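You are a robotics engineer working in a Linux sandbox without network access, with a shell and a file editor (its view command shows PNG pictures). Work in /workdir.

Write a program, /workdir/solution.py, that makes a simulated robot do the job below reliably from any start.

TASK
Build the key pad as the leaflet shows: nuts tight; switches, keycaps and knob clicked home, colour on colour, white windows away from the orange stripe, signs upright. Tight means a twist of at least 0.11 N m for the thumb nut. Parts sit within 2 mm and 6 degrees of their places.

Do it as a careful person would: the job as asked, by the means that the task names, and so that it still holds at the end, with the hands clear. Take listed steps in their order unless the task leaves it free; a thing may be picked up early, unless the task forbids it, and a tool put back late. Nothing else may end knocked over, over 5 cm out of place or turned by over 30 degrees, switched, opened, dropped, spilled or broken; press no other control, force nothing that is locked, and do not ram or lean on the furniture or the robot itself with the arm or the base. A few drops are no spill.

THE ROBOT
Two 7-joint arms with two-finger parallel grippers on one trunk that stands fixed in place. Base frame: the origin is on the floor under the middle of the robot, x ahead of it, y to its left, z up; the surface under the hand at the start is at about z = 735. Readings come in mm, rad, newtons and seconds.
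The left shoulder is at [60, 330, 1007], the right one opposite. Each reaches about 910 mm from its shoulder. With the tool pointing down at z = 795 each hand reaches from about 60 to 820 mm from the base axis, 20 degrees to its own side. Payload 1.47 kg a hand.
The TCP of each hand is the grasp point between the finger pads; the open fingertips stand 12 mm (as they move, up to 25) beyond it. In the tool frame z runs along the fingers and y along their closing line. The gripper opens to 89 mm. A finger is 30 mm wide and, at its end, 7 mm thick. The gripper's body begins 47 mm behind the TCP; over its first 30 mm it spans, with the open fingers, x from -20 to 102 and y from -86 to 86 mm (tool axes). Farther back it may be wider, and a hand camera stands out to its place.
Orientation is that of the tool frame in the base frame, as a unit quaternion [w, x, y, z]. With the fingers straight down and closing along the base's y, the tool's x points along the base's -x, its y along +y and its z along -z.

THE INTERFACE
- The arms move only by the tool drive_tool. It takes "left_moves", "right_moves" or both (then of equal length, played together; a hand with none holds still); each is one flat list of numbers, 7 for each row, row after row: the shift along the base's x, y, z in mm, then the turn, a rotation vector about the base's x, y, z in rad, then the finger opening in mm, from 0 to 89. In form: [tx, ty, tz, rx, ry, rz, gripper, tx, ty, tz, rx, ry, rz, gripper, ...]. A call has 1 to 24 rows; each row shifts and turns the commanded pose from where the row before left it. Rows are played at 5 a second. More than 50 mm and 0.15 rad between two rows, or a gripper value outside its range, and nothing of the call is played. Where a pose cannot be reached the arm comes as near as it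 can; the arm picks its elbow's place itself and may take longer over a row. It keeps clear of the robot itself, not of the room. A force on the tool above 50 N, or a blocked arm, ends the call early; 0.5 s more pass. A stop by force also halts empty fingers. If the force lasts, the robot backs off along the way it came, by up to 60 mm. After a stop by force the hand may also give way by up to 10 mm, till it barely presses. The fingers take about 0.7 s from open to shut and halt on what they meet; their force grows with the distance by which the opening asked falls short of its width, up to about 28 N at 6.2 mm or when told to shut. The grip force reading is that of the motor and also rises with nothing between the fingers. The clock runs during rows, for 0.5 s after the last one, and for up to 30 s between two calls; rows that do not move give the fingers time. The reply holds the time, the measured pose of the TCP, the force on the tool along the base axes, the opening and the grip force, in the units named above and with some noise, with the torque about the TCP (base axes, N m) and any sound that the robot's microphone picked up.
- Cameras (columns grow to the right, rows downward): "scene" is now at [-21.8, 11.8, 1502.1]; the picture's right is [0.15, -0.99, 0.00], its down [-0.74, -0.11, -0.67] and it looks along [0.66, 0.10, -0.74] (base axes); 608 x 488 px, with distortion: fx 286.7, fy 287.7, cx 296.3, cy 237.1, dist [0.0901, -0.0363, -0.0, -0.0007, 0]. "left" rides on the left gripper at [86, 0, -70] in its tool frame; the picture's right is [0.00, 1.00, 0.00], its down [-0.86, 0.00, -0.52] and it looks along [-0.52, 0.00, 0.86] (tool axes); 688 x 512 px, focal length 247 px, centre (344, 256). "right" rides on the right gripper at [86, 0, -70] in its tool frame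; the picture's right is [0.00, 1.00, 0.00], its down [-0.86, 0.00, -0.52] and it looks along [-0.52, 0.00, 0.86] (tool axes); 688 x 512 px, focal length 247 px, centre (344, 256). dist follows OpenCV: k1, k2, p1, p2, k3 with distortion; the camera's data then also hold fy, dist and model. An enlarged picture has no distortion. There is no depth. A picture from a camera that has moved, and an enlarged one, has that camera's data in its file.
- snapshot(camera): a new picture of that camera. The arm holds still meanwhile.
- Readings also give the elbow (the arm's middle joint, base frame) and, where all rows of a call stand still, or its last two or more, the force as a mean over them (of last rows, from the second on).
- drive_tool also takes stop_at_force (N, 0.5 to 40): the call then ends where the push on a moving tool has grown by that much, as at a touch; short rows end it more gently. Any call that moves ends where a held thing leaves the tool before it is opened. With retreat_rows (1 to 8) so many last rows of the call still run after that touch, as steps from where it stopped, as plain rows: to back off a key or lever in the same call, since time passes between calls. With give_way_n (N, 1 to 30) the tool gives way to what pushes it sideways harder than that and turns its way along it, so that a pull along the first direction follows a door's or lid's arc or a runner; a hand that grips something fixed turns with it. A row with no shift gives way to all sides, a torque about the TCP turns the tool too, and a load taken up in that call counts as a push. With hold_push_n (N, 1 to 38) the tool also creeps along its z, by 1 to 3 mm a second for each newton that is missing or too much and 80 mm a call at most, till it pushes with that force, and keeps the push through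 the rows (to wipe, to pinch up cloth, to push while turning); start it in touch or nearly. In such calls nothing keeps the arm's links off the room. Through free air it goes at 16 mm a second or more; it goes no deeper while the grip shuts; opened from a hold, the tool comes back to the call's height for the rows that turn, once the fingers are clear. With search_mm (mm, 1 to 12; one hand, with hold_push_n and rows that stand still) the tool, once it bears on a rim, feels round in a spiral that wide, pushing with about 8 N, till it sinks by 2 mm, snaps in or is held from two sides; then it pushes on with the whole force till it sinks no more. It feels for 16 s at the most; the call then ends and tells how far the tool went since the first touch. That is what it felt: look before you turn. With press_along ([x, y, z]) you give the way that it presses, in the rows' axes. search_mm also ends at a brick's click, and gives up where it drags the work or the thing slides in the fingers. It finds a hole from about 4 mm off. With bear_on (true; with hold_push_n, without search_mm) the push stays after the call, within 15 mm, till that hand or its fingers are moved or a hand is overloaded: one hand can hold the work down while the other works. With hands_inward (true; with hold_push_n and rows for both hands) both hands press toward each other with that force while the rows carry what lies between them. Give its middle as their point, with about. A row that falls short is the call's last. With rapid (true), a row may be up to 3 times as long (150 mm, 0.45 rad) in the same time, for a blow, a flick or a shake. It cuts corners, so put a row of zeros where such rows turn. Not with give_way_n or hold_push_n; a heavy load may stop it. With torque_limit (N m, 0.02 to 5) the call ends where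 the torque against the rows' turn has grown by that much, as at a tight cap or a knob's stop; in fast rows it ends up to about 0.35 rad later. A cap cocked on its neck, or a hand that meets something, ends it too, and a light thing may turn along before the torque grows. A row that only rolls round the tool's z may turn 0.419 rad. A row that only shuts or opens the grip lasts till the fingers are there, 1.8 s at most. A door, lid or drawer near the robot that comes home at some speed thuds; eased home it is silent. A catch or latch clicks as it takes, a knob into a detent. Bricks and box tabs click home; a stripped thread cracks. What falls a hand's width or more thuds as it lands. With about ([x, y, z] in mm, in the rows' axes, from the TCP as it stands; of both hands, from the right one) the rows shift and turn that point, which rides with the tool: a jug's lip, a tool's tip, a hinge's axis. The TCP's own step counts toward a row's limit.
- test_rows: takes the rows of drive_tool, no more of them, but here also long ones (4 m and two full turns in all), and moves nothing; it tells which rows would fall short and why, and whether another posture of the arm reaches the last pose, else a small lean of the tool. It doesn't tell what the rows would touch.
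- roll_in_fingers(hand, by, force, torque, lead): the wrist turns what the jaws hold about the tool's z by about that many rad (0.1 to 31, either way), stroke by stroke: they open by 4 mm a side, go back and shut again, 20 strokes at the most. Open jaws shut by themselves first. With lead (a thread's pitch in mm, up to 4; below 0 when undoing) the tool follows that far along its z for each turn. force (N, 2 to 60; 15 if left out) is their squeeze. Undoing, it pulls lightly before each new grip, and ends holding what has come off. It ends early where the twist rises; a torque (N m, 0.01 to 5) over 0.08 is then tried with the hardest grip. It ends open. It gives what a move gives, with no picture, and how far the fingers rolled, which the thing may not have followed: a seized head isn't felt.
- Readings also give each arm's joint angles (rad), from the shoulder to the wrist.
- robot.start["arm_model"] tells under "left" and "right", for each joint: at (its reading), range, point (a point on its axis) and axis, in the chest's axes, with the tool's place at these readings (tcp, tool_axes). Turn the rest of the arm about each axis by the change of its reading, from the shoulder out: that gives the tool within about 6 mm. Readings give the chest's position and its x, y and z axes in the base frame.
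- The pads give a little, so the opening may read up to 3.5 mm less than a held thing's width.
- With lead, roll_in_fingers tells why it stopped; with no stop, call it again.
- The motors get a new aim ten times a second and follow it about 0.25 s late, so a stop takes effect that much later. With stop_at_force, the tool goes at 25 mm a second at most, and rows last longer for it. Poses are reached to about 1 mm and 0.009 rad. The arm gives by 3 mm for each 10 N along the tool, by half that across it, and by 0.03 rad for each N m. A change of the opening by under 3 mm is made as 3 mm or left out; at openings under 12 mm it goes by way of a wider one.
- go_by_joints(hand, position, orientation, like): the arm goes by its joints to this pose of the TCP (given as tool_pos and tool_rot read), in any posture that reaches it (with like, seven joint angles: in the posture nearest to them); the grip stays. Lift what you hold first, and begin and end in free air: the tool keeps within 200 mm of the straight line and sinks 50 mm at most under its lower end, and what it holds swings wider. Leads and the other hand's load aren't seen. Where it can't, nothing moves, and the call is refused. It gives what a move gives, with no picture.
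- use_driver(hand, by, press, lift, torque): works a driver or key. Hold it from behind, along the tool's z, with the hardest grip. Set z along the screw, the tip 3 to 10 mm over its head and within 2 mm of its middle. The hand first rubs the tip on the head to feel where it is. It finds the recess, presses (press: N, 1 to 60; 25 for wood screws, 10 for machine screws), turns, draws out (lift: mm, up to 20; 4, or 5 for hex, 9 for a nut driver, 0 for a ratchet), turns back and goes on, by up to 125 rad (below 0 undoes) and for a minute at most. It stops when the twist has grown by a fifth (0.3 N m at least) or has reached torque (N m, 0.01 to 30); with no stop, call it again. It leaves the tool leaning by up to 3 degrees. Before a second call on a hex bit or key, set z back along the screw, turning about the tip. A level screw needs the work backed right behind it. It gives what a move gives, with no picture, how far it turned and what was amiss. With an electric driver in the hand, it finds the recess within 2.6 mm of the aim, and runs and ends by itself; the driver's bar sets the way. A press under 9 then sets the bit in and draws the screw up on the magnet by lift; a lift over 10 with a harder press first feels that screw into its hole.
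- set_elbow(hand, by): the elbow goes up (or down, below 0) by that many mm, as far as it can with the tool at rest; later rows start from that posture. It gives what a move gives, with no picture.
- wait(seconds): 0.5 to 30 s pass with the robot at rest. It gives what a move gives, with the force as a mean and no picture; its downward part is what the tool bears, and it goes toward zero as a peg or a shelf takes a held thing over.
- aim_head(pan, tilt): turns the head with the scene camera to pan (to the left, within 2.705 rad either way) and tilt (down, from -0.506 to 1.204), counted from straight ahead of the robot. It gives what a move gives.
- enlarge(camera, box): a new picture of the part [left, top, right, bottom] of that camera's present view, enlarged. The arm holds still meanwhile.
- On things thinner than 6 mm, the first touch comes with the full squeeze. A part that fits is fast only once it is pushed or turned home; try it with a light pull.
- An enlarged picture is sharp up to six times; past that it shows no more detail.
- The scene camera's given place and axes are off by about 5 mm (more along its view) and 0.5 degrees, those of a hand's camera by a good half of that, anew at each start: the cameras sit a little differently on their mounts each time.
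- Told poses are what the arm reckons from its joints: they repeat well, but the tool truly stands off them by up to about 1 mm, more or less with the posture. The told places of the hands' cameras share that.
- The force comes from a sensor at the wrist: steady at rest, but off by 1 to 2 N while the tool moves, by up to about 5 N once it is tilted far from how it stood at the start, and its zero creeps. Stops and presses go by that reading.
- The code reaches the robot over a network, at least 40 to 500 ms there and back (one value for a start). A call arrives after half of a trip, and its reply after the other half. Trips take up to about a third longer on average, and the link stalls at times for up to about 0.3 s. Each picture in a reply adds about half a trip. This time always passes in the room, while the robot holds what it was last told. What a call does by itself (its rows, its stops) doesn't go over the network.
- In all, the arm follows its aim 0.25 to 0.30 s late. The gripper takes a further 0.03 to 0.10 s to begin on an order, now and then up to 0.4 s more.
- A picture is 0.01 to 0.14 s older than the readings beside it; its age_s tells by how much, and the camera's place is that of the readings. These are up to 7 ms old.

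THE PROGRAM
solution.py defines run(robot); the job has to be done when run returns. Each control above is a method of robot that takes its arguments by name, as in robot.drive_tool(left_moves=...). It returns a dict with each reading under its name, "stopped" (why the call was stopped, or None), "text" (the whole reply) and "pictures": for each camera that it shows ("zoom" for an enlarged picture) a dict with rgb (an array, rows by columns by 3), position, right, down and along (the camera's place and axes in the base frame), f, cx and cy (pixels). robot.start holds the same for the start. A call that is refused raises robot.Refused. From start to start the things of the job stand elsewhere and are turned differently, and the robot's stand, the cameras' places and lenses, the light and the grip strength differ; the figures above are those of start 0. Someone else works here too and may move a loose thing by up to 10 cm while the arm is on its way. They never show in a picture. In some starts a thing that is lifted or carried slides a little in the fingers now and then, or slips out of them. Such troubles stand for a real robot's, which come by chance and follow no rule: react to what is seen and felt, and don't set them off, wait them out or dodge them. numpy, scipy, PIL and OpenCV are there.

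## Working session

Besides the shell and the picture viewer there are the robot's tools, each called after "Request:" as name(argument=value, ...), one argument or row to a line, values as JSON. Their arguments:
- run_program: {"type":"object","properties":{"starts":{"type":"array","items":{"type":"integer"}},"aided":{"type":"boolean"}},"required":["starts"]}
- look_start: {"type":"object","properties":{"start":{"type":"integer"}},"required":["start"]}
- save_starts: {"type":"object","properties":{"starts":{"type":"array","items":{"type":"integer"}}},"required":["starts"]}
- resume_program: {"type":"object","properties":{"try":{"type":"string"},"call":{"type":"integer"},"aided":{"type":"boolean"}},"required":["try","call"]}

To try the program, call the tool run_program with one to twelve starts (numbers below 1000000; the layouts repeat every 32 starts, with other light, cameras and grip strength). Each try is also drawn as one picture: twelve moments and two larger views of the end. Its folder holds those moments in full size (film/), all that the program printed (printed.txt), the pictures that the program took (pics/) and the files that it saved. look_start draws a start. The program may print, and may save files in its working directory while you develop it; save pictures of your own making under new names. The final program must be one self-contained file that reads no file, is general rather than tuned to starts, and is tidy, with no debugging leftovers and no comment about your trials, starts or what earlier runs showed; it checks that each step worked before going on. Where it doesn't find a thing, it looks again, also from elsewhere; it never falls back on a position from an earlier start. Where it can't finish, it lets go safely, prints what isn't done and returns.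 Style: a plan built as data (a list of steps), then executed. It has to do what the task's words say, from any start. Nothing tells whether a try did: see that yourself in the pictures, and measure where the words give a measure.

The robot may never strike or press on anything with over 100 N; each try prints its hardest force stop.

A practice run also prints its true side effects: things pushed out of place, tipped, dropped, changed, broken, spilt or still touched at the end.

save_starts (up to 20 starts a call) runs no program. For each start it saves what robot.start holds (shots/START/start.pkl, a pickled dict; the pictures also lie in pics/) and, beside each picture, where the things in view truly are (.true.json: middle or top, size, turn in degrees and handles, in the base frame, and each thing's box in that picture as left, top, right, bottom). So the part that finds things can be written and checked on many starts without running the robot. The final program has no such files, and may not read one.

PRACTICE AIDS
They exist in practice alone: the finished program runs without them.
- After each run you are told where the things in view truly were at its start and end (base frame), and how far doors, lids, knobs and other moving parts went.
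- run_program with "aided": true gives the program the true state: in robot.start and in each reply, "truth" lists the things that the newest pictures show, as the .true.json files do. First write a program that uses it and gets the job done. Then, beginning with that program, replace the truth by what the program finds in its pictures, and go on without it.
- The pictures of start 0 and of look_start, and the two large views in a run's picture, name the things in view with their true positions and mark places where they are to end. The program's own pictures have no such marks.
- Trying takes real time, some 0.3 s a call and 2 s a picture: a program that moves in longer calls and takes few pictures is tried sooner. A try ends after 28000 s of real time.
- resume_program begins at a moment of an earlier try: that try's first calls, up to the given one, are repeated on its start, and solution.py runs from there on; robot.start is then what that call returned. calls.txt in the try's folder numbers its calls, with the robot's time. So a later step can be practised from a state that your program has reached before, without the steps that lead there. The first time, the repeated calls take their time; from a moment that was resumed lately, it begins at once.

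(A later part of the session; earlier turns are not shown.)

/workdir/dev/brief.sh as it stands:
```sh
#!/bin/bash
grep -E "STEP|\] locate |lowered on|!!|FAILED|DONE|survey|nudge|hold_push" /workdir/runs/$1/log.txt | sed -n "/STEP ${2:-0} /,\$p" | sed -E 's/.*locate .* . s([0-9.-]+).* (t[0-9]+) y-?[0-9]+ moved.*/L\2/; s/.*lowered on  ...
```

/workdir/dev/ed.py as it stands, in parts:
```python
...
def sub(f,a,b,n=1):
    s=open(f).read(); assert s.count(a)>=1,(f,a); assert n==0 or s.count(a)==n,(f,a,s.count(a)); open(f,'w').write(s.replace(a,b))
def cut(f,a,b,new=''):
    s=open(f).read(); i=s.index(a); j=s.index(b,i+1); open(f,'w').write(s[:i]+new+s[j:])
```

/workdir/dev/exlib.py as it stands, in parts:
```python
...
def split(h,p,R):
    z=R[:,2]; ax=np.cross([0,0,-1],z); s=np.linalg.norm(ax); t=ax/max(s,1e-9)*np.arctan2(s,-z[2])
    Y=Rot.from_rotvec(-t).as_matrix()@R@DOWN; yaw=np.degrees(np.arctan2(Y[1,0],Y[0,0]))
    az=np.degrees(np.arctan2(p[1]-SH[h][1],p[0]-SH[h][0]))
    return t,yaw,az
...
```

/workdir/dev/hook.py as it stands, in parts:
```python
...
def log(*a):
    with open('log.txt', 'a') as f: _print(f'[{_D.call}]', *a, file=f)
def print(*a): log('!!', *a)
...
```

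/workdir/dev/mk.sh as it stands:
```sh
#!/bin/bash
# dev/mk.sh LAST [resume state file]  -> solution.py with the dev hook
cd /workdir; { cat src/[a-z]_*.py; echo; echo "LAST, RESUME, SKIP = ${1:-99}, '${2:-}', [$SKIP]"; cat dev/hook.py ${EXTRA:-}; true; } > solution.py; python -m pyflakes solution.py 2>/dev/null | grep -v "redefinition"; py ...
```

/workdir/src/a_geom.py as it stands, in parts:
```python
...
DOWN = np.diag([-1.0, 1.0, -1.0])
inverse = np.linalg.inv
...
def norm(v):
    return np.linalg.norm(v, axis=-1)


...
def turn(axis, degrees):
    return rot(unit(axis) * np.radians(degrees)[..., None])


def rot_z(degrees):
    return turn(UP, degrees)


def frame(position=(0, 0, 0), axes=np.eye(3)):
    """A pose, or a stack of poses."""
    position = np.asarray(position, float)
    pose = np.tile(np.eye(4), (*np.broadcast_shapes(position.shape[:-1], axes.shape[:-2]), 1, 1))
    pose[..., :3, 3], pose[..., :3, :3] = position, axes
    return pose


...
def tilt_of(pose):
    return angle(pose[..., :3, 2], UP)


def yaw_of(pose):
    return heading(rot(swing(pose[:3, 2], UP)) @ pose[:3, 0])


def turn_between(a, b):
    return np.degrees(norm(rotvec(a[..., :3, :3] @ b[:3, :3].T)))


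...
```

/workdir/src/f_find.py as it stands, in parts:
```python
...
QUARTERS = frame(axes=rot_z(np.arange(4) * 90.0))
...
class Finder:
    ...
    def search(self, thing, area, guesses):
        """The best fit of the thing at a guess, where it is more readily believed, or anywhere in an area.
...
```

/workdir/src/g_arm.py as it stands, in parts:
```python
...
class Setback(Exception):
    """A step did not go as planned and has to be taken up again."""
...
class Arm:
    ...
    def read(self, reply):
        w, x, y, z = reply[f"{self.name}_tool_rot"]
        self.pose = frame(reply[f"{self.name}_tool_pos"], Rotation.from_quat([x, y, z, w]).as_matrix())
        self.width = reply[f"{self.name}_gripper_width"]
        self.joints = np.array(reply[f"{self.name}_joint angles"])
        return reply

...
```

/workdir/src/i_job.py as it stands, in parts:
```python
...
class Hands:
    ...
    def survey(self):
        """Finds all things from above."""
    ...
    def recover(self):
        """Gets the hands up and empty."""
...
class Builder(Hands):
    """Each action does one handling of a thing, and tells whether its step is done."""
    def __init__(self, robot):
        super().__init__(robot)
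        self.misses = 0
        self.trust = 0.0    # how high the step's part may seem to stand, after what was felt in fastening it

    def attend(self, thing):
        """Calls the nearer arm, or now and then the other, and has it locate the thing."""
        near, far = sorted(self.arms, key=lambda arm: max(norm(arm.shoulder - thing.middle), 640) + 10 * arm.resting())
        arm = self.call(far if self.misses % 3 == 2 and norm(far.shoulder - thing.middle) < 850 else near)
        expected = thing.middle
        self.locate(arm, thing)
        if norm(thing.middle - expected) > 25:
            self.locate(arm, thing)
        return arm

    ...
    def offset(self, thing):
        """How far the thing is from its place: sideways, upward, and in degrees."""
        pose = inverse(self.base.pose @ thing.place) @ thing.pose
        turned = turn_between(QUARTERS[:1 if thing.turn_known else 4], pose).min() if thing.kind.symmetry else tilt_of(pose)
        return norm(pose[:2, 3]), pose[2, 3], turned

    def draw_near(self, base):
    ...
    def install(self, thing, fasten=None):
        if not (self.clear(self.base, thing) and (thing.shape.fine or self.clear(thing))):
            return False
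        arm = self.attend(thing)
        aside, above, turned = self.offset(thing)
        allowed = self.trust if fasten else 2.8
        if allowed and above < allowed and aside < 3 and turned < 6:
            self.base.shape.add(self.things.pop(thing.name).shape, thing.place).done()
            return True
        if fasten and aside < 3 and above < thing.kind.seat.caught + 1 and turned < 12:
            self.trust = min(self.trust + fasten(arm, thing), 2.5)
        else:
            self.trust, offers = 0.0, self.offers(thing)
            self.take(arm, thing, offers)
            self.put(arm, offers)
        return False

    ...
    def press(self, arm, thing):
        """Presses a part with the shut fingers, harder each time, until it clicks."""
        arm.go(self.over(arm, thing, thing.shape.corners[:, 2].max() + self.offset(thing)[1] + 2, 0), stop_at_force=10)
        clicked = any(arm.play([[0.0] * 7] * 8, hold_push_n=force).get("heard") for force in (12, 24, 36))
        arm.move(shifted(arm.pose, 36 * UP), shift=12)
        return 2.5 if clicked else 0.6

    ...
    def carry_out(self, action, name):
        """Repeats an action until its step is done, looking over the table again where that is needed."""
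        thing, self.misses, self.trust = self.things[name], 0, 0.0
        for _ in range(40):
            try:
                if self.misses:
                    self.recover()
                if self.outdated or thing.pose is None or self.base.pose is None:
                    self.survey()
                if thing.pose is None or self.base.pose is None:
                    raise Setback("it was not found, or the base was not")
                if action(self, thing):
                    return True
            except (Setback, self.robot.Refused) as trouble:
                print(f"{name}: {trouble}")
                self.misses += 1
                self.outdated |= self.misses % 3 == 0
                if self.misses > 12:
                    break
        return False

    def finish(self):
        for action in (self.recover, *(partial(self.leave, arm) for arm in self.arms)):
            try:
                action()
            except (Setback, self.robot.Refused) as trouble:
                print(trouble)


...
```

```bash
cd /workdir; python - <<'E'
exec(open('dev/ed.py').read())
f='src/i_job.py'
sub(f,'''        self.misses = 0
        self.trust = 0.0    #''','''        self.swap = False   # whether the farther arm is to have the next go
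        self.trust = 0.0    #''')
sub(f,'far if self.misses % 3 == 2 and','far if self.swap and')
sub(f,'''        """How far the thing is from its place: sideways, upward, and in degrees."""
        pose = inverse(self.base.pose @ thing.place) @ thing.pose
        turned = turn_between(QUARTERS[:1 if thing.turn_known else 4], pose).min() if thing.kind.symmetry else tilt_of(pose)
        return norm(pose[:2, 3]), pose[2, 3], turned
''','''        """How far the thing is from its place: sideways and upward in mm, tilted and turned in degrees."""
        pose = inverse(self.base.pose @ thing.place) @ thing.pose
        turned = min(abs(yaw_of(pose @ quarter)) for quarter in QUARTERS[:1 if thing.turn_known else 4])
        return norm(pose[:2, 3]), pose[2, 3], tilt_of(pose), turned if thing.kind.symmetry else 0.0
''')
sub(f,'aside, above, turned = self.offset(thing)','aside, above, tilted, turned = self.offset(thing)')
sub(f,'aside < 3 and turned < 6:','aside < 3 and max(tilted, turned) < 6:')
sub(f,'+ 1 and turned < 12:','+ 1 and tilted < 12 and turned < 4.2:')
cut(f,'        thing, self.misses, self.trust =','    def finish','''        thing, misses, self.swap, self.trust = self.things[name], 0, False, 0.0
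        for go in range(1, 41):
            try:
                if misses:
                    self.recover()
                if self.outdated or thing.pose is None or self.base.pose is None:
                    self.survey()
                if thing.pose is None or self.base.pose is None:
                    raise Setback("it was not found, or the base was not")
                if action(self, thing):
                    return True
                self.swap = go > 7 and go % 4 == 0
            except (Setback, self.robot.Refused) as trouble:
                print(f"{name}: {trouble}")
                misses += 1
                self.swap = misses % 3 == 2
                self.outdated |= misses % 3 == 0
                if misses > 12:
                    break
        return False

''')
E
grep -n "def yaw_of" -A4 src/a_geom.py; grep -n "def heading" -A3 src/a_geom.py; grep -n "misses" src/*.py dev/hook.py | wc -l; for s in 3 6 14 16 18 22 23; do echo "=== $s"; dev/brief.sh 028_start$s 1 700 | grep -v '^ *$'; done
```

```text
97:def yaw_of(pose):
98-    return heading(rot(swing(pose[:3, 2], UP)) @ pose[:3, 0])
99-
100-
101-def turn_between(a, b):
76:def heading(v):
77-    return np.degrees(np.arctan2(v[..., 1], v[..., 0]))
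78-
79-
6
=== 3
# 1 board Lt1 SEAT Lt4  
# 2 plate Lt0 <test drop> Lt16 SEAT Lt0  
# 3 left nut Lt0 <test drop> Lt1 <the fingers did not close on the left nut> Lt0 SEAT Lt1 Lt0  
# 4 right nut Lt0 <test drop> Lt1 SEAT Lt2 Lt1  
# 5 green switch Lt110 <test drop> Lt114 Lt112 putt35 Lt35 SEAT Lt2 click12 Lt1  
# 6 yellow switch Lt39 <test drop> Lt110 Lt110 putt65 Lt110 putt40 Lt33 SEAT Lt1 click12 Lt2  
# 12 green keycap Lt2 <the green keycap is no longer there> SURVEY [] Lt1 <test drop> Lt116 <the green keycap is not where it was> SURVEY [] Lt111 putt51 Lt1 SEAT Lt2 p12 p24 click36 Lt2  
# 13 yellow keycap Lt1 <test drop> Lt110 Lt111 putt51 Lt0 SEAT Lt2 p12 click24 Lt2  
# 19 knob Lt2 <test drop> Lt0 SEAT Lt1 click12 Lt1 [981] ALL DONE 
=== 6
# 1 board Lt21 <the board did not come along> Lt21 <the base is not where it was> putt1 SURVEY [] Lt0 SEAT Lt0  
# 2 plate Lt0 SEAT Lt1  
# 3 left nut Lt0 <test drop> Lt0 SEAT Lt0 Lt0  
# 4 right nut Lt0 <test drop> Lt180 Lt180 putt105 Lt90 putt30 Lt0 SEAT Lt0 Lt0  
# 5 green switch Lt1 <test drop> Lt105 <the green switch is not where it was> SURVEY [] Lt110 putt40 Lt36 SEAT Lt1 click12 Lt2  
# 6 yellow switch Lt2 <test drop> Lt97 <the yellow switch is not where it was> SURVEY [] Lt110 putt40 Lt36 SEAT Lt0 click12 Lt3  
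# 12 green keycap Lt2 <test drop> Lt1 click12 Lt0  
# 13 yellow keycap Lt1 <test drop> Lt179 putt114 Lt107 putt42 Lt1 SEAT Lt1 p12 click24 Lt1  
# 19 knob Lt2 <test drop> Lt1 Lt1 SEAT Lt2 p12 click24 Lt1 [1016] ALL DONE 
=== 14
# 1 board Lt0 <test drop> Lt6 <the board is no longer there> SURVEY [] Lt0 SEAT Lt2  
# 2 plate Lt0 <the plate did not come along> Lt0 SEAT Lt1  
# 3 left nut Lt0 <test drop> Lt180 Lt180 putt100 Lt90 putt25 Lt0 SEAT Lt1 Lt0  
# 4 right nut Lt0 <test drop> Lt1 SEAT Lt0 Lt0  
# 5 green switch Lt2 <test drop> Lt2 SEAT Lt1 click12 Lt0  
# 6 yellow switch Lt0 <test drop> Lt1 SEAT Lt1 click12 Lt1  
# 12 green keycap Lt1 <test drop> Lt1 p12 click24 Lt1  
# 13 yellow keycap Lt3 <test drop> Lt1 SEAT Lt4 p12 click24 Lt2  
# 19 knob Lt2 <test drop> Lt2 SEAT Lt2 p12 p24 click36 Lt1 [813] ALL DONE 
=== 16
# 1 board Lt0 <test drop> Lt1 SEAT Lt1  
# 2 plate Lt0 SEAT Lt1  
# 3 left nut Lt1 <test drop> Lt180 Lt180 putt100 Lt90 putt20 Lt0 SEAT Lt0 Lt0  
# 4 right nut Lt0 <test drop> Lt180 Lt180 putt100 Lt90 putt30 Lt0 SEAT Lt0 Lt1  
# 5 green switch Lt119 <test drop> Lt110 putt40 Lt35 SEAT Lt1 click12 Lt1  
# 6 yellow switch Lt110 <test drop> Lt104 Lt110 putt40 Lt35 SEAT Lt1 click12 Lt1  
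# 12 green keycap Lt1 <test drop> Lt176 Lt179 putt114 Lt109 putt39 Lt2 SEAT Lt2 click12 Lt1  
# 13 yellow keycap Lt2 <test drop> Lt68 <the yellow keycap is not where it was> SURVEY [] Lt180 putt115 Lt110 putt45 Lt1 SEAT Lt3 click12 Lt4  
# 19 knob Lt2 <test drop> Lt90 putt40 Lt179 putt115 Lt91 putt69 Lt90 putt25 Lt1 SEAT Lt1 click12 Lt1 [1122] ALL DONE 
=== 18
# 1 board Lt0 <test drop> Lt5 SEAT Lt2  
# 2 plate Lt0 <test drop> Lt13 SEAT Lt0  
# 3 left nut Lt0 <test drop> Lt0 Lt0  
# 4 right nut Lt0 <test drop> Lt95 <the right nut is not where it was> SURVEY [] Lt180 putt100 Lt90 putt30 Lt0 SEAT Lt1 Lt1  
# 5 green switch Lt110 <test drop> Lt110 putt89 Lt110 putt40 Lt34 SEAT Lt1 click12 Lt0  
# 6 yellow switch Lt2 <test drop> Lt56 <the yellow switch is not where it was> SURVEY [] Lt110 putt40 Lt36 putt36 Lt37 SEAT Lt1 click12 Lt0  
# 12 green keycap Lt1 <test drop> Lt179 putt114 Lt108 putt38 Lt2 SEAT Lt2 p12 click24 Lt3  
# 13 yellow keycap Lt1 <test drop> Lt4 SEAT Lt2 p12 click24 Lt3  
# 19 knob Lt1 <test drop> Lt1 SEAT Lt1 p12 click24 Lt1 [1053] ALL DONE 
=== 22
# 1 board Lt0 <test drop> Lt0 SEAT Lt1  
# 2 plate Lt0 SEAT Lt0  
# 3 left nut Lt0 <test drop> Lt1 SEAT Lt0 Lt0  
# 4 right nut Lt0 <test drop> Lt0 SEAT Lt1 Lt1  
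# 5 green switch Lt110 NUDGE <the left hand had no grasp on the green switch> Lt110 <test drop> Lt97 <the green switch is not where it was> SURVEY [] Lt110 putt40 Lt36 SEAT Lt1 click12 Lt1  
# 6 yellow switch Lt3 <test drop> Lt40 SEAT Lt1 click12 Lt1  
# 12 green keycap Lt2 <test drop> Lt105 putt64 Lt178 putt108 Lt111 putt41 Lt1 SEAT Lt2 p12 click24 Lt2  
# 13 yellow keycap Lt1 <the fingers did not close on the yellow keycap> Lt1 <test drop> Lt1 SEAT Lt4 p12 click24 Lt2  
# 19 knob Lt1 <test drop> Lt1 SEAT Lt1 p12 p24 click36 Lt1 [932] ALL DONE 
=== 23
# 1 board Lt0 <test drop> Lt0 SEAT Lt1  
# 2 plate Lt0 SEAT Lt1  
# 3 left nut Lt0 <test drop> Lt180 Lt179 putt101 Lt90 putt25 Lt0 SEAT Lt1 Lt0  
# 4 right nut Lt0 <test drop> Lt0 SEAT Lt0 Lt0  
# 5 green switch Lt2 <test drop> Lt3 SEAT Lt2 click12 Lt1  
# 6 yellow switch Lt5 <test drop> Lt20 SEAT Lt2 click12 Lt1  
# 12 green keycap Lt2 <test drop> Lt107 putt52 Lt178 putt113 Lt109 putt39 Lt3 <the right hand was stopped: stopped in row 9 (right hand): t> Lt49 <the green keycap is not where it was> SURVEY [] Lt178 putt117 Lt106 putt36 Lt2 SEAT Lt1 click12 Lt1  
# 13 yellow keycap Lt3 <test drop> Lt1 SEAT Lt2 p12 click24 Lt2  
# 19 knob Lt1 <test drop> Lt180 Lt180 putt115 Lt91 putt21 Lt1 SEAT Lt1 p12 click24 Lt1 [1014] ALL DONE 
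```

```bash
cd /workdir; python - <<'E'
import re,glob,collections
C=collections.Counter()
for f in sorted(glob.glob('runs/02[1238]_start*/log.txt')):
    for blk in open(f).read().split('==== STEP ')[1:]:
        kind=blk.split('\n')[0].split()[-1]
        for l in blk.split('\n'):
            m=re.search(r"hold_push_n': (\d+)",l)
            if m and ('HEARD' in l or m[1]=='36'):
                C[kind,m[1],l.split('HEARD')[-1].strip()[:20] if 'HEARD' in l else 'NONE']+=1
                if m[1]=='36': print(f.split('/')[1],kind,l[30:130])
print(sorted(C.items()))
E
cat src/a_geom.py | head -40; cat src/c_models.py
```

```text
021_start13 switch  36} [436.7, -16.4, 795.7] F [-10.0, 14.1, 37.4] w 0.0  
021_start13 switch  36} [436.5, -17.0, 795.7] F [-10.5, 15.0, 36.5] w 0.0  
021_start14 knob : 36} [424.3, -16.8, 805.9] F [-5.1, -10.3, 35.3] w 0.0 HEARD snap 
021_start35 knob : 36} [399.1, -100.6, 805.5] F [-13.6, -11.1, 37.4] w 0.0 HEARD snap 
021_start9 keycap  36} [417.4, 3.2, 803.2] F [-13.1, -7.7, 37.3] w 0.0 HEARD snap 
021_start9 keycap : 36} [417.6, 44.9, 802.7] F [-8.0, -12.4, 36.2] w 0.0  
021_start9 keycap : 36} [384.8, 14.3, 802.9] F [-8.1, -10.6, 34.2] w 0.0 HEARD snap 
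022_start10 knob : 36} [421.0, -44.5, 805.6] F [-12.9, -9.4, 35.9] w 0.0 HEARD snap 
022_start13 knob : 36} [421.4, -42.7, 805.1] F [-11.7, -8.5, 36.0] w 0.0 HEARD snap 
023_start17 knob : 36} [420.7, -44.6, 805.7] F [-12.6, -8.3, 34.9] w 0.0 HEARD snap 
023_start19 switch  36} [435.7, 3.2, 798.8] F [-12.3, 8.4, 37.1] w 0.0  
023_start19 keycap : 36} [436.2, 47.6, 802.8] F [-11.7, -11.0, 36.2] w 0.0 HEARD snap 
023_start20 keycap : 36} [383.7, 38.7, 802.9] F [-11.9, -12.6, 35.9] w 0.0 HEARD snap 
023_start22 knob : 36} [422.0, -45.6, 804.7] F [-11.6, 11.6, 37.0] w 0.0 HEARD snap 
028_start14 knob  36} [420.3, -15.1, 805.1] F [-11.5, -10.5, 35.0] w 0.0 HEARD snap 
028_start22 knob  36} [420.9, -45.8, 806.8] F [-6.9, 15.2, 36.3] w 0.0 HEARD snap 
028_start3 keycap  36} [416.4, -71.4, 802.8] F [-13.8, -7.6, 36.0] w 0.0 HEARD snap 
[(('keycap', '12', 'snap'), 42), (('keycap', '24', 'snap'), 116), (('keycap', '36', 'NONE'), 1), (('keycap', '36', 'snap'), 5), (('knob', '12', 'snap'), 7), (('knob', '24', 'snap'), 13), (('knob', '36', 'snap'), 8), (('switch', '12', 'snap'), 177), (('switch', '36', 'NONE'), 3)]
"""Builds the key pad: board, plate, two nuts, seven switches, seven keycaps and the knob.

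Parts are found by fitting edge models to the hand cameras' pictures. The job is a list of steps;
each step brings one part to its place and checks it there. Lengths are in mm, poses are 4 x 4.
"""
from contextlib import suppress
from dataclasses import dataclass
from functools import cache, cached_property, partial
from itertools import dropwhile, islice, product

import cv2
import numpy as np
from scipy.spatial import cKDTree
from scipy.spatial.transform import Rotation

# ---------------------------------------------------------------- geometry

UP = np.array([0.0, 0.0, 1.0])
DOWN = np.diag([-1.0, 1.0, -1.0])
inverse = np.linalg.inv


def unit(v):
    v = np.asarray(v, float)
    return v / np.maximum(np.linalg.norm(v, axis=-1, keepdims=True), 1e-12)


def norm(v):
    return np.linalg.norm(v, axis=-1)


def dot(a, b):
    return np.sum(a * b, axis=-1)


def rot(vector):
    return Rotation.from_rotvec(vector).as_matrix()


def rotvec(matrix):
# ---------------------------------------------------------------- the parts
# A part's x runs along the pad and its y away from the orange stripe. Its z counts from its foot,
# a switch's from its flange.

PITCH = 19.05
KEYS = {"green": (-46 + 3 * PITCH, 16), "yellow": (-46 + 2 * PITCH, 16), "orange": (-46 + PITCH, 16),
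        "red": (-46, 16), "pink": (-46 + 2.5 * PITCH, -16), "purple": (-46 + 1.5 * PITCH, -16),
        "blue": (-46 + 0.5 * PITCH, -16)}
STUDS = [(-74, 0), (74, 0)]
SHAFT = (43, 0)
FOAM_HOLES = [(x, -37.5) for x in (-60, -20, 20, 60)] + [(x, -82.5) for x in (-40, 0, 40)]
FOAM_TOP, TRAY_FLOOR = 14.0, 4.0
BOARD_SEAT, PLATE_SEAT, PLATE_TOP, CAP_SEAT, KNOB_SEAT = 19.9, 21.5, 26.4, 31.9, 29.0
SIGNS = {
    "red": ("light", [[(-2.25, -2.4), (0, -3.55), (2.25, -2.4), (2.25, 2.1), (-2.25, 2.1)]]),
    "orange": ("light", [[(0, -2.2), (0, 2.2), (-3.1, 0)], [(3.1, -2.2), (3.1, 2.2), (0, 0)]]),
    "yellow": ("dark", [[(-1.85, -2.55), (2.4, 0), (-1.85, 2.55)]]),
    "green": ("light", [[(-3.1, -2.2), (0, 0), (-3.1, 2.2)], [(0, -2.2), (3.1, 0), (0, 2.2)]]),
    "blue": ("light", [[(-2.9, -1.2), (-0.95, -1.2), (-0.95, 1.2), (-2.9, 1.2)],
                       [(-0.95, -1.2), (1.8, -2.9), (1.8, 2.9), (-0.95, 1.2)]]),
    "purple": ("light", [[(-2.7, -0.5), (2.7, -0.5), (0, 2.9)], [(-2.7, -2.5), (2.7, -2.5), (2.7, -1.3), (-2.7, -1.3)]]),
    "pink": ("dark", [[(-2.55, 2.05), (0, -2.7), (2.55, 2.05)]]),
}


def switch_shape(colour):
    s = Shape(0.8, colour)
    s.barrel([(2.1, -7.65), (3.7, -6.25), (3.7, -4.5)], "dark", sides=12)
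    s.block([(11.0, -4.5), (13.82, -2.6), (13.82, 0)], "grey")
    s.block([(15.65, 0), (11.38, 6.38)], colour)
    s.block([(5.7, 6.38), (5.7, 9.1), (3.5, 10.3)], colour, weight=0.6)
    return s.mark(rectangle(0, 4.46, 8.2, 2.33), 6.38, "light").done()


def underside(paint, *outlines):
    s = Shape(1.0)
    for outline in outlines:
        s.mark(outline, 0, paint, 0.6)
    return s, frame(axes=DOWN)


def cap_shape(colour):
    s = Shape(0.8, colour).block([(17.6, 0), (12.9, 12.2)], colour)
    s.add(*underside(colour, *(rectangle(0, 0, size, size) for size in (14.4, 8.4, 6.2))))
    paint, outlines = SIGNS[colour]
    for outline in outlines:
        s.mark(np.array(outline), 12.2, paint, weight=0.5)
    return s.done()


def nut_shape():
    s = Shape(1.2, "brass").barrel([(10.5, 0), (10.5, 3)], "brass", weight=0.4).barrel([(18.8, 3), (18.8, 12)], "brass")
    return s.add(*underside("any", circle(0, 0, 7.2))).mark(circle(0, 0, 5.7), 12, "dark").done()


def knob_shape():
    s = Shape(1.4, "light").barrel([(21.6, 0), (21.6, 17.4)], "grey").add(*underside("any", circle(0, 0, 9.0)))
    return s.mark(circle(0, 0, 21.6), 17.4, "light", 0).done()


def board_shape():
    s = Shape(2.0, "green").slab(rectangle(0, 0, 168, 56), 0, 1.6, "green")
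    for x, y in KEYS.values():
        s.mark(rectangle(x, y, 14.8, 14.8), 1.6, "light", 0.5).mark(rectangle(x, y, 13.2, 13.2), 1.6, "green", 0.5)
        s.mark(circle(x, y, 5, 12), 1.6, "any", 0.5)
    for stud in STUDS:
        s.mark(circle(*stud, 6, 16), 1.6, "any")
    s.block([(12, 1.6), (12, 4.3)], "grey", SHAFT)
    return s.barrel([(6, 4.3), (6, 20.3), (4.2, 21.6)], "grey", SHAFT, 16).done()


def plate_shape():
    s = Shape(2.0, "dark").slab(rectangle(0, 0, 168, 56), 0, 4.9, "dark")
    for colour, (x, y) in KEYS.items():
        s.mark(rectangle(x, y, 14.4, 14.4), 4.9, "any", 0.4)
        s.mark(rectangle(x, np.sign(y) * 26.05, 10.4, 2.8), 4.9, colour, 2.0)
    for stud in STUDS:
        s.mark(circle(*stud, 5.8, 16), 4.9, "any", 0.5)
    return s.mark(rectangle(*SHAFT, 14.4, 14.4), 4.9, "any", 0.4).done()


def base_shape():
    s = Shape(2.5, "dark").slab(rectangle(0, 0, 175.5, 71.8), 0, 14.4, "dark", 0.15)
    s.mark(rectangle(0, -32.8, 160.3, 4.4), 14.4, "orange", 1.5).slab(rectangle(0, 0, 120, 9), 14.4, BOARD_SEAT, "dark")
    for stud in STUDS:
        s.barrel([(13.7, 14.4), (13.7, BOARD_SEAT)], "brass", stud)
        s.barrel([(5.1, BOARD_SEAT), (5.1, 32.3), (3.2, 34.2)], "grey", stud, 16)
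    return s.done()


def tray_shape(rails, foam):
    s = Shape(5.0, "light").slab(rectangle(0, 0, 202, 232), 0, TRAY_FLOOR, "light", 0)
    for sx, sy in product((-1, 1), repeat=2):
        s.slab(rectangle(0, 0, 3, 15) @ rot_z(-45 * sx * sy)[:2, :2] + (99 * sx, 114 * sy), 0, 13, "light", 0)
    for side in (-1, 1):
        s.slab(rectangle(102.6 * side, 0, 3, 218), 0, 13, "light").slab(rectangle(0, 117.6 * side, 188, 3), 0, 13, "light")
    for rail in rails:
        s.slab(rectangle(*rail), TRAY_FLOOR, 16, "dark")
    if foam:
        s.slab(rectangle(0, -60, 159.3, 74.8), TRAY_FLOOR, FOAM_TOP, "dark")
        for hole in FOAM_HOLES:
            s.mark(circle(*hole, 4.7, 12), FOAM_TOP, "any", 0.5)
    return s.done()


def leaflet_shape():
    sheet = Shape(8.0).slab(rectangle(0, 148.5, 420, 297), -3, 0, "light")
    sheet.mark(rectangle(0, 148.5, 404, 281), 0, "any", 0)
    return Shape(8.0, "light").add(sheet, frame((0, 0, 3), turn((1, 0, 0), 60.5))).done()


# ---------------------------------------------------------------- the hand, in the tool's frame

CAMERA = frame((85.85, 0, -70.14), unit([[0, 1, 0], [-0.856, 0, -0.517], [-0.517, 0, 0.856]]).T)
LENS = 247.4
OPEN = 89.0
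FINGER_HALF = 15.5


def tip(width):
    """How far the fingertips stand beyond the TCP at an opening."""
    return np.interp(width, [0, 20, 40, 60, 75, 89], [24.4, 25.2, 23.9, 21.1, 17.3, 12.2])


def hand_boxes(width):
    """Boxes (low corner, high corner): plate, rib, knuckle and link of a finger; body, camera, the box opposite, wrist."""
    y, z = width / 2, tip(width)
    return np.array([[(-FINGER_HALF, y, z - 39), (FINGER_HALF, y + 7, z)], [(-9, y + 7, z - 45), (9, y + 14, z - 11)],
                     [(-15, y, z - 56), (15, y + 20, z - 36)], [(-15, y + 5, -56), (15, y + 42, z - 50)],
                     [(-38, 0, -170), (38, 75, -50)], [(38, 0, -95), (102, 30, -47)], [(-56, 0, -116), (-38, 18, -78)],
                     [(-60, 0, -300), (60, 60, -170)]])


def hand_covers(width):
    """The corners of those boxes that stand in the hand camera's picture."""
    grown = hand_boxes(width)[:5] + np.array([[-1.0], [1.0]])
    grown[4, 0, 2] = -62
    return [np.array(list(product(*box.T))) * [1, side, 1] for box in grown for side in (-1, 1)]


def finger_outline():
    """The lines along which the camera sees the wide open fingers stand out."""
    s, facing = Shape(1.0), unit([1, 0, -1])
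    for side in (-1, 1):
        for a, b in [((15.4, 51.3, 8.4), (15.4, 51.3, -2.6)), ((15.4, 47.2, 10.45), (15.4, 50.3, 10.45)),
                     ((11, 44.4, 11.67), (-10, 44.4, 11.67)), ((-15.15, 44.4, 5.5), (-15.15, 44.4, -17.5))]:
            s.edge(np.array(a) * [1, side, 1], np.array(b) * [1, side, 1], facing, facing, False, 1.0)
    s.mark(rectangle(0, 0, 30, 89), 0, "any", 0).done().middle = CAMERA[:3, 3]
    return s
```

```bash
cd /workdir; for r in 023_start19 021_start9 021_start13; do echo == $r; grep -v "refit\|state\|unreach\|in hand" runs/$r/log.txt | grep -m1 -B7 -A2 -E "hold_push_n': 36.* w 0.0 +$" | cut -c1-190; done; grep -h "hold_push_n': 12.*HEARD" runs/023_start19/log.txt | head -4 | cut -c1-120
```

```text
== 023_start19
[527]    drive {'stop_at_force': 5} [435.1, 11.0, 790.9] F [0.2, -0.1, -0.1] w 15.4  the force on the tool changed by
[537]   lined up [-1.2  0.3 10.1] rise 2.4
[538]    drive {'stop_at_force': 5} [435.4, 10.4, 790.1] F [-0.1, 0.4, -0.5] w 15.4  the force on the tool changed by
[538]   lowered on base [-1.   0.1  5.1]
[546] locate yellow switch l s2.09 known [434.9   6.4 765.3] t7 y-90 moved [-0.4 -1.  -0.7] OFFSET [0.7 3.8 6.9] 
[550]    drive {'hold_push_n': 12} [435.7, 4.4, 799.1] F [-3.1, 2.6, 12.8] w 0.0  
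[551]    drive {'hold_push_n': 24} [435.6, 3.4, 799.0] F [-7.2, 4.2, 24.3] w 0.0  
[552]    drive {'hold_push_n': 36} [435.7, 3.2, 798.8] F [-12.3, 8.4, 37.1] w 0.0  
[559] locate yellow switch l s2.18 known [434.5   6.3 763.7] t1 y-91 moved [-0.4  0.1 -1.6] OFFSET [0.3 2.5 1.3] 
[563]    drive {'hold_push_n': 12} [434.5, 6.4, 796.9] F [-5.1, 4.1, 12.9] w 0.0 HEARD snap 
== 021_start9
[1053]   hover e0.66 shift [ 1.1 -0.1  0.3]
[1063]   lined up [0.2 0.3 7.9] rise 0.0
[1064]    drive {'stop_at_force': 5} [418.3, 40.9, 799.7] F [1.4, -0.4, 1.9] w 15.6  the force on the tool changed 
[1064]   lowered on base [0.5 0.4 1.8]
[1072] locate red keycap r s1.77 known [418.   42.3 769.4] t1 y-92 moved [-0.5  0.3  0.1] OFFSET [0.8 2.6 1.6] | err [-0.   0.4  1.5] true t0 y-92.0
[1076]    drive {'hold_push_n': 12} [417.4, 43.7, 804.3] F [-2.4, -3.4, 12.1] w 0.0  
[1077]    drive {'hold_push_n': 24} [417.6, 44.8, 802.9] F [-4.5, -7.5, 23.6] w 0.0  
[1078]    drive {'hold_push_n': 36} [417.6, 44.9, 802.7] F [-8.0, -12.4, 36.2] w 0.0  
[1085] locate red keycap r s1.64 known [417.7  41.5 767.8] t3 y-91 moved [-0.6 -0.8 -1.6] OFFSET [0.3 1.5 2.7] | err [-0.6 -0.4 -0.1] true t0 y-91.0
[1089]    drive {'hold_push_n': 12} [417.7, 42.7, 804.1] F [-1.9, -3.2, 12.0] w 0.0  
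== 021_start13
[377]   lined up [ 0.2 -0.3 10.1] rise 2.3
[378]   lowered on base [ 0.6 -0.3  3.3]
[388] locate green switch l s1.04 known [435.8 -16.8 764.8] t2 y-90 moved [-1.2  0.   1.3] OFFSET [0.5 3.8 2. ] | err [-1.1  0.2  2.2] true t0 y-90.0
[392]    drive {'hold_push_n': 12} [436.8, -16.3, 795.9] F [-3.5, 2.8, 12.0] w 0.0 HEARD snap 
[401] locate green switch l s0.96 TURN? [435.4 -16.4 763.7] t1 y-90 moved [-0.4  0.4 -1.1] OFFSET [1.  2.8 0.4] | err [-1.6 -0.4  2. ] true t0 y-90.0
[405]    drive {'hold_push_n': 12} [436.7, -16.1, 795.9] F [-4.2, 4.7, 12.1] w 0.0  
[406]    drive {'hold_push_n': 24} [436.7, -16.2, 795.8] F [-6.4, 7.4, 22.3] w 0.0  
[407]    drive {'hold_push_n': 36} [436.7, -16.4, 795.7] F [-10.0, 14.1, 37.4] w 0.0  
[416] locate green switch l s0.82 known [436.2 -17.4 763.7] t2 y-90 moved [ 0.7 -1.1  0. ] OFFSET [0.2 2.9 1.8] | err [-0.9 -1.5  2. ] true t0 y-90.0
[420]    drive {'hold_push_n': 12} [436.5, -16.8, 795.9] F [-4.0, 5.1, 12.2] w 0.0  
[469]    drive {'hold_push_n': 12} [434.9, -13.5, 797.0] F [-2.7, 2.2, 11.2] w 0.0 HEARD snap 
[563]    drive {'hold_push_n': 12} [434.5, 6.4, 796.9] F [-5.1, 4.1, 12.9] w 0.0 HEARD snap 
[669]    drive {'hold_push_n': 12} [436.4, 26.2, 797.0] F [-4.9, 4.7, 13.0] w 0.0 HEARD snap 
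[779]    drive {'hold_push_n': 12} [435.7, 45.0, 796.6] F [-4.7, 4.6, 13.1] w 0.0 HEARD snap 
```

```bash
cd /workdir; python - <<'E'
exec(open('dev/ed.py').read())
sub('src/i_job.py','for force in (12, 24, 36))','for force in (12, 24, 34, 38))')
E
cat > dev/clean.sh <<'E'
#!/bin/bash
cd /workdir; cat src/[a-z]_*.py | python -c "
import sys,re
s=sys.stdin.read()
s=re.sub(r'\n+(# -{20,})',r'\n\n\n\1',s)
s=re.sub(r'\n{4,}','\n\n\n',s)
open('solution.py','w').write(s.rstrip()+'\n')"
python -m pyflakes solution.py; python -c "import ast;ast.parse(open('solution.py').read())"; wc solution.py; md5sum solution.py
E
chmod +x dev/clean.sh; dev/clean.sh; python - <<'E'
import ast,re,collections
s=open('/workdir/solution.py').read(); t=ast.parse(s)
names=[n.name for n in ast.walk(t) if isinstance(n,(ast.FunctionDef,ast.ClassDef))]+[x.id for n in t.body if isinstance(n,ast.Assign) for y in n.targets for x in ast.walk(y) if isinstance(x,ast.Name)]+[a.asname or a.name for n in t.body if isinstance(n,(ast.Import,ast.ImportFrom)) for a in n.names]
print([n for n in names if len(re.findall(r'\b'+n+r'\b',s))<2])
print(max(map(len,s.split('\n')))); print(re.findall(r'.*(?:open\(|pickle|truth|trial|debug|print\().*',s))
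E
sed -n 40,117p src/a_geom.py | head -5; OMP_NUM_THREADS=1 python - <<'E'
exec(open('/workdir/dev/core.py').read())
b=Builder(FakeRobot); b.base.pose=frame((420,0,735),rot_z(-90.))
for n,y,k in (('red keycap',5.,True),('red keycap',93.,True),('red keycap',93.,False),('knob',50.,True),('plate',179.,True)):
    t=b.things[n]; t.turn_known=k; t.pose=b.base.pose@t.place@frame((1,0,2),rot_z(y)@turn((1,0,0),3)); print(n,np.array(b.offset(t)))
t.pose=b.base.pose@t.place@frame((1,0,2),DOWN); print(b.offset(t))
E
```

```text
 1851 11932 96067 solution.py
85f0e0110179fafe1685cedc5acb179f  solution.py
[]
136
['                print(f"{name}: {trouble}")', '                print(trouble)', '    print("Not done: " + ", ".join(f"{action.__name__} {name}" for action, name in left) if left else "The key pad is built.")']
def rotvec(matrix):
    return Rotation.from_matrix(matrix).as_rotvec()


def turn(axis, degrees):
red keycap [1. 2. 3. 5.]
red keycap [ 1.  2.  3. 93.]
red keycap [1. 2. 3. 3.]
knob [1. 2. 3. 0.]
plate [  1.   2.   3. 179.]
(np.float64(1.0), np.float64(2.0), np.float64(180.0), np.float64(180.0))
python3.13: No module named pyflakes
```

```bash
cd /workdir; cat > dev/undef.py <<'E'
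import symtable,builtins
s=open('/workdir/solution.py').read(); top=symtable.symtable(s,'s','exec'); G={x.get_name() for x in top.get_symbols() if x.is_assigned() or x.is_imported() or x.is_namespace()}
def walk(t):
    for x in t.get_symbols():
        if x.is_global() and x.is_referenced() and x.get_name() not in G and not hasattr(builtins,x.get_name()): print('undefined',t.get_name(),x.get_name())
        if t.get_type()=='function' and x.is_local() and not x.is_referenced() and x.get_name() not in('_','self','.0') and not any(x.get_name() in c.get_identifiers() for c in t.get_children()): print('unused',t.get_name(),x.get_name())
    for c in t.get_children(): walk(c)
walk(top)
E
sed -i 's/python -m pyflakes solution.py;/python dev\/undef.py;/' dev/clean.sh; dev/clean.sh; python -c "import solution; print(len(solution.PLAN))"; rm -rf __pycache__; mkdir -p bak/029; cp src/*.py solution.py bak/029; free -m | head -2
```

```text
unused block at
unused barrel at
unused barrel sides
unused refine screens
unused shoved screens
unused painted pose
unused ringed pose
unused ringed steep
unused ringed points
unused others thing
unused decoys covered
unused sweep score
unused nearby ring
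unused nearby reach
unused nearby pitch
unused nearby covers
unused overlook top
unused skin pitch
unused routes at
unused viewpoints outward
unused viewpoints yaws
unused relief left_out
unused relief held
unused riders host
unused riders held
 1851 11932 96067 solution.py
85f0e0110179fafe1685cedc5acb179f  solution.py
20
               total        used        free      shared  buff/cache   available
Mem:            3984         402        3276          13         583        3582
```

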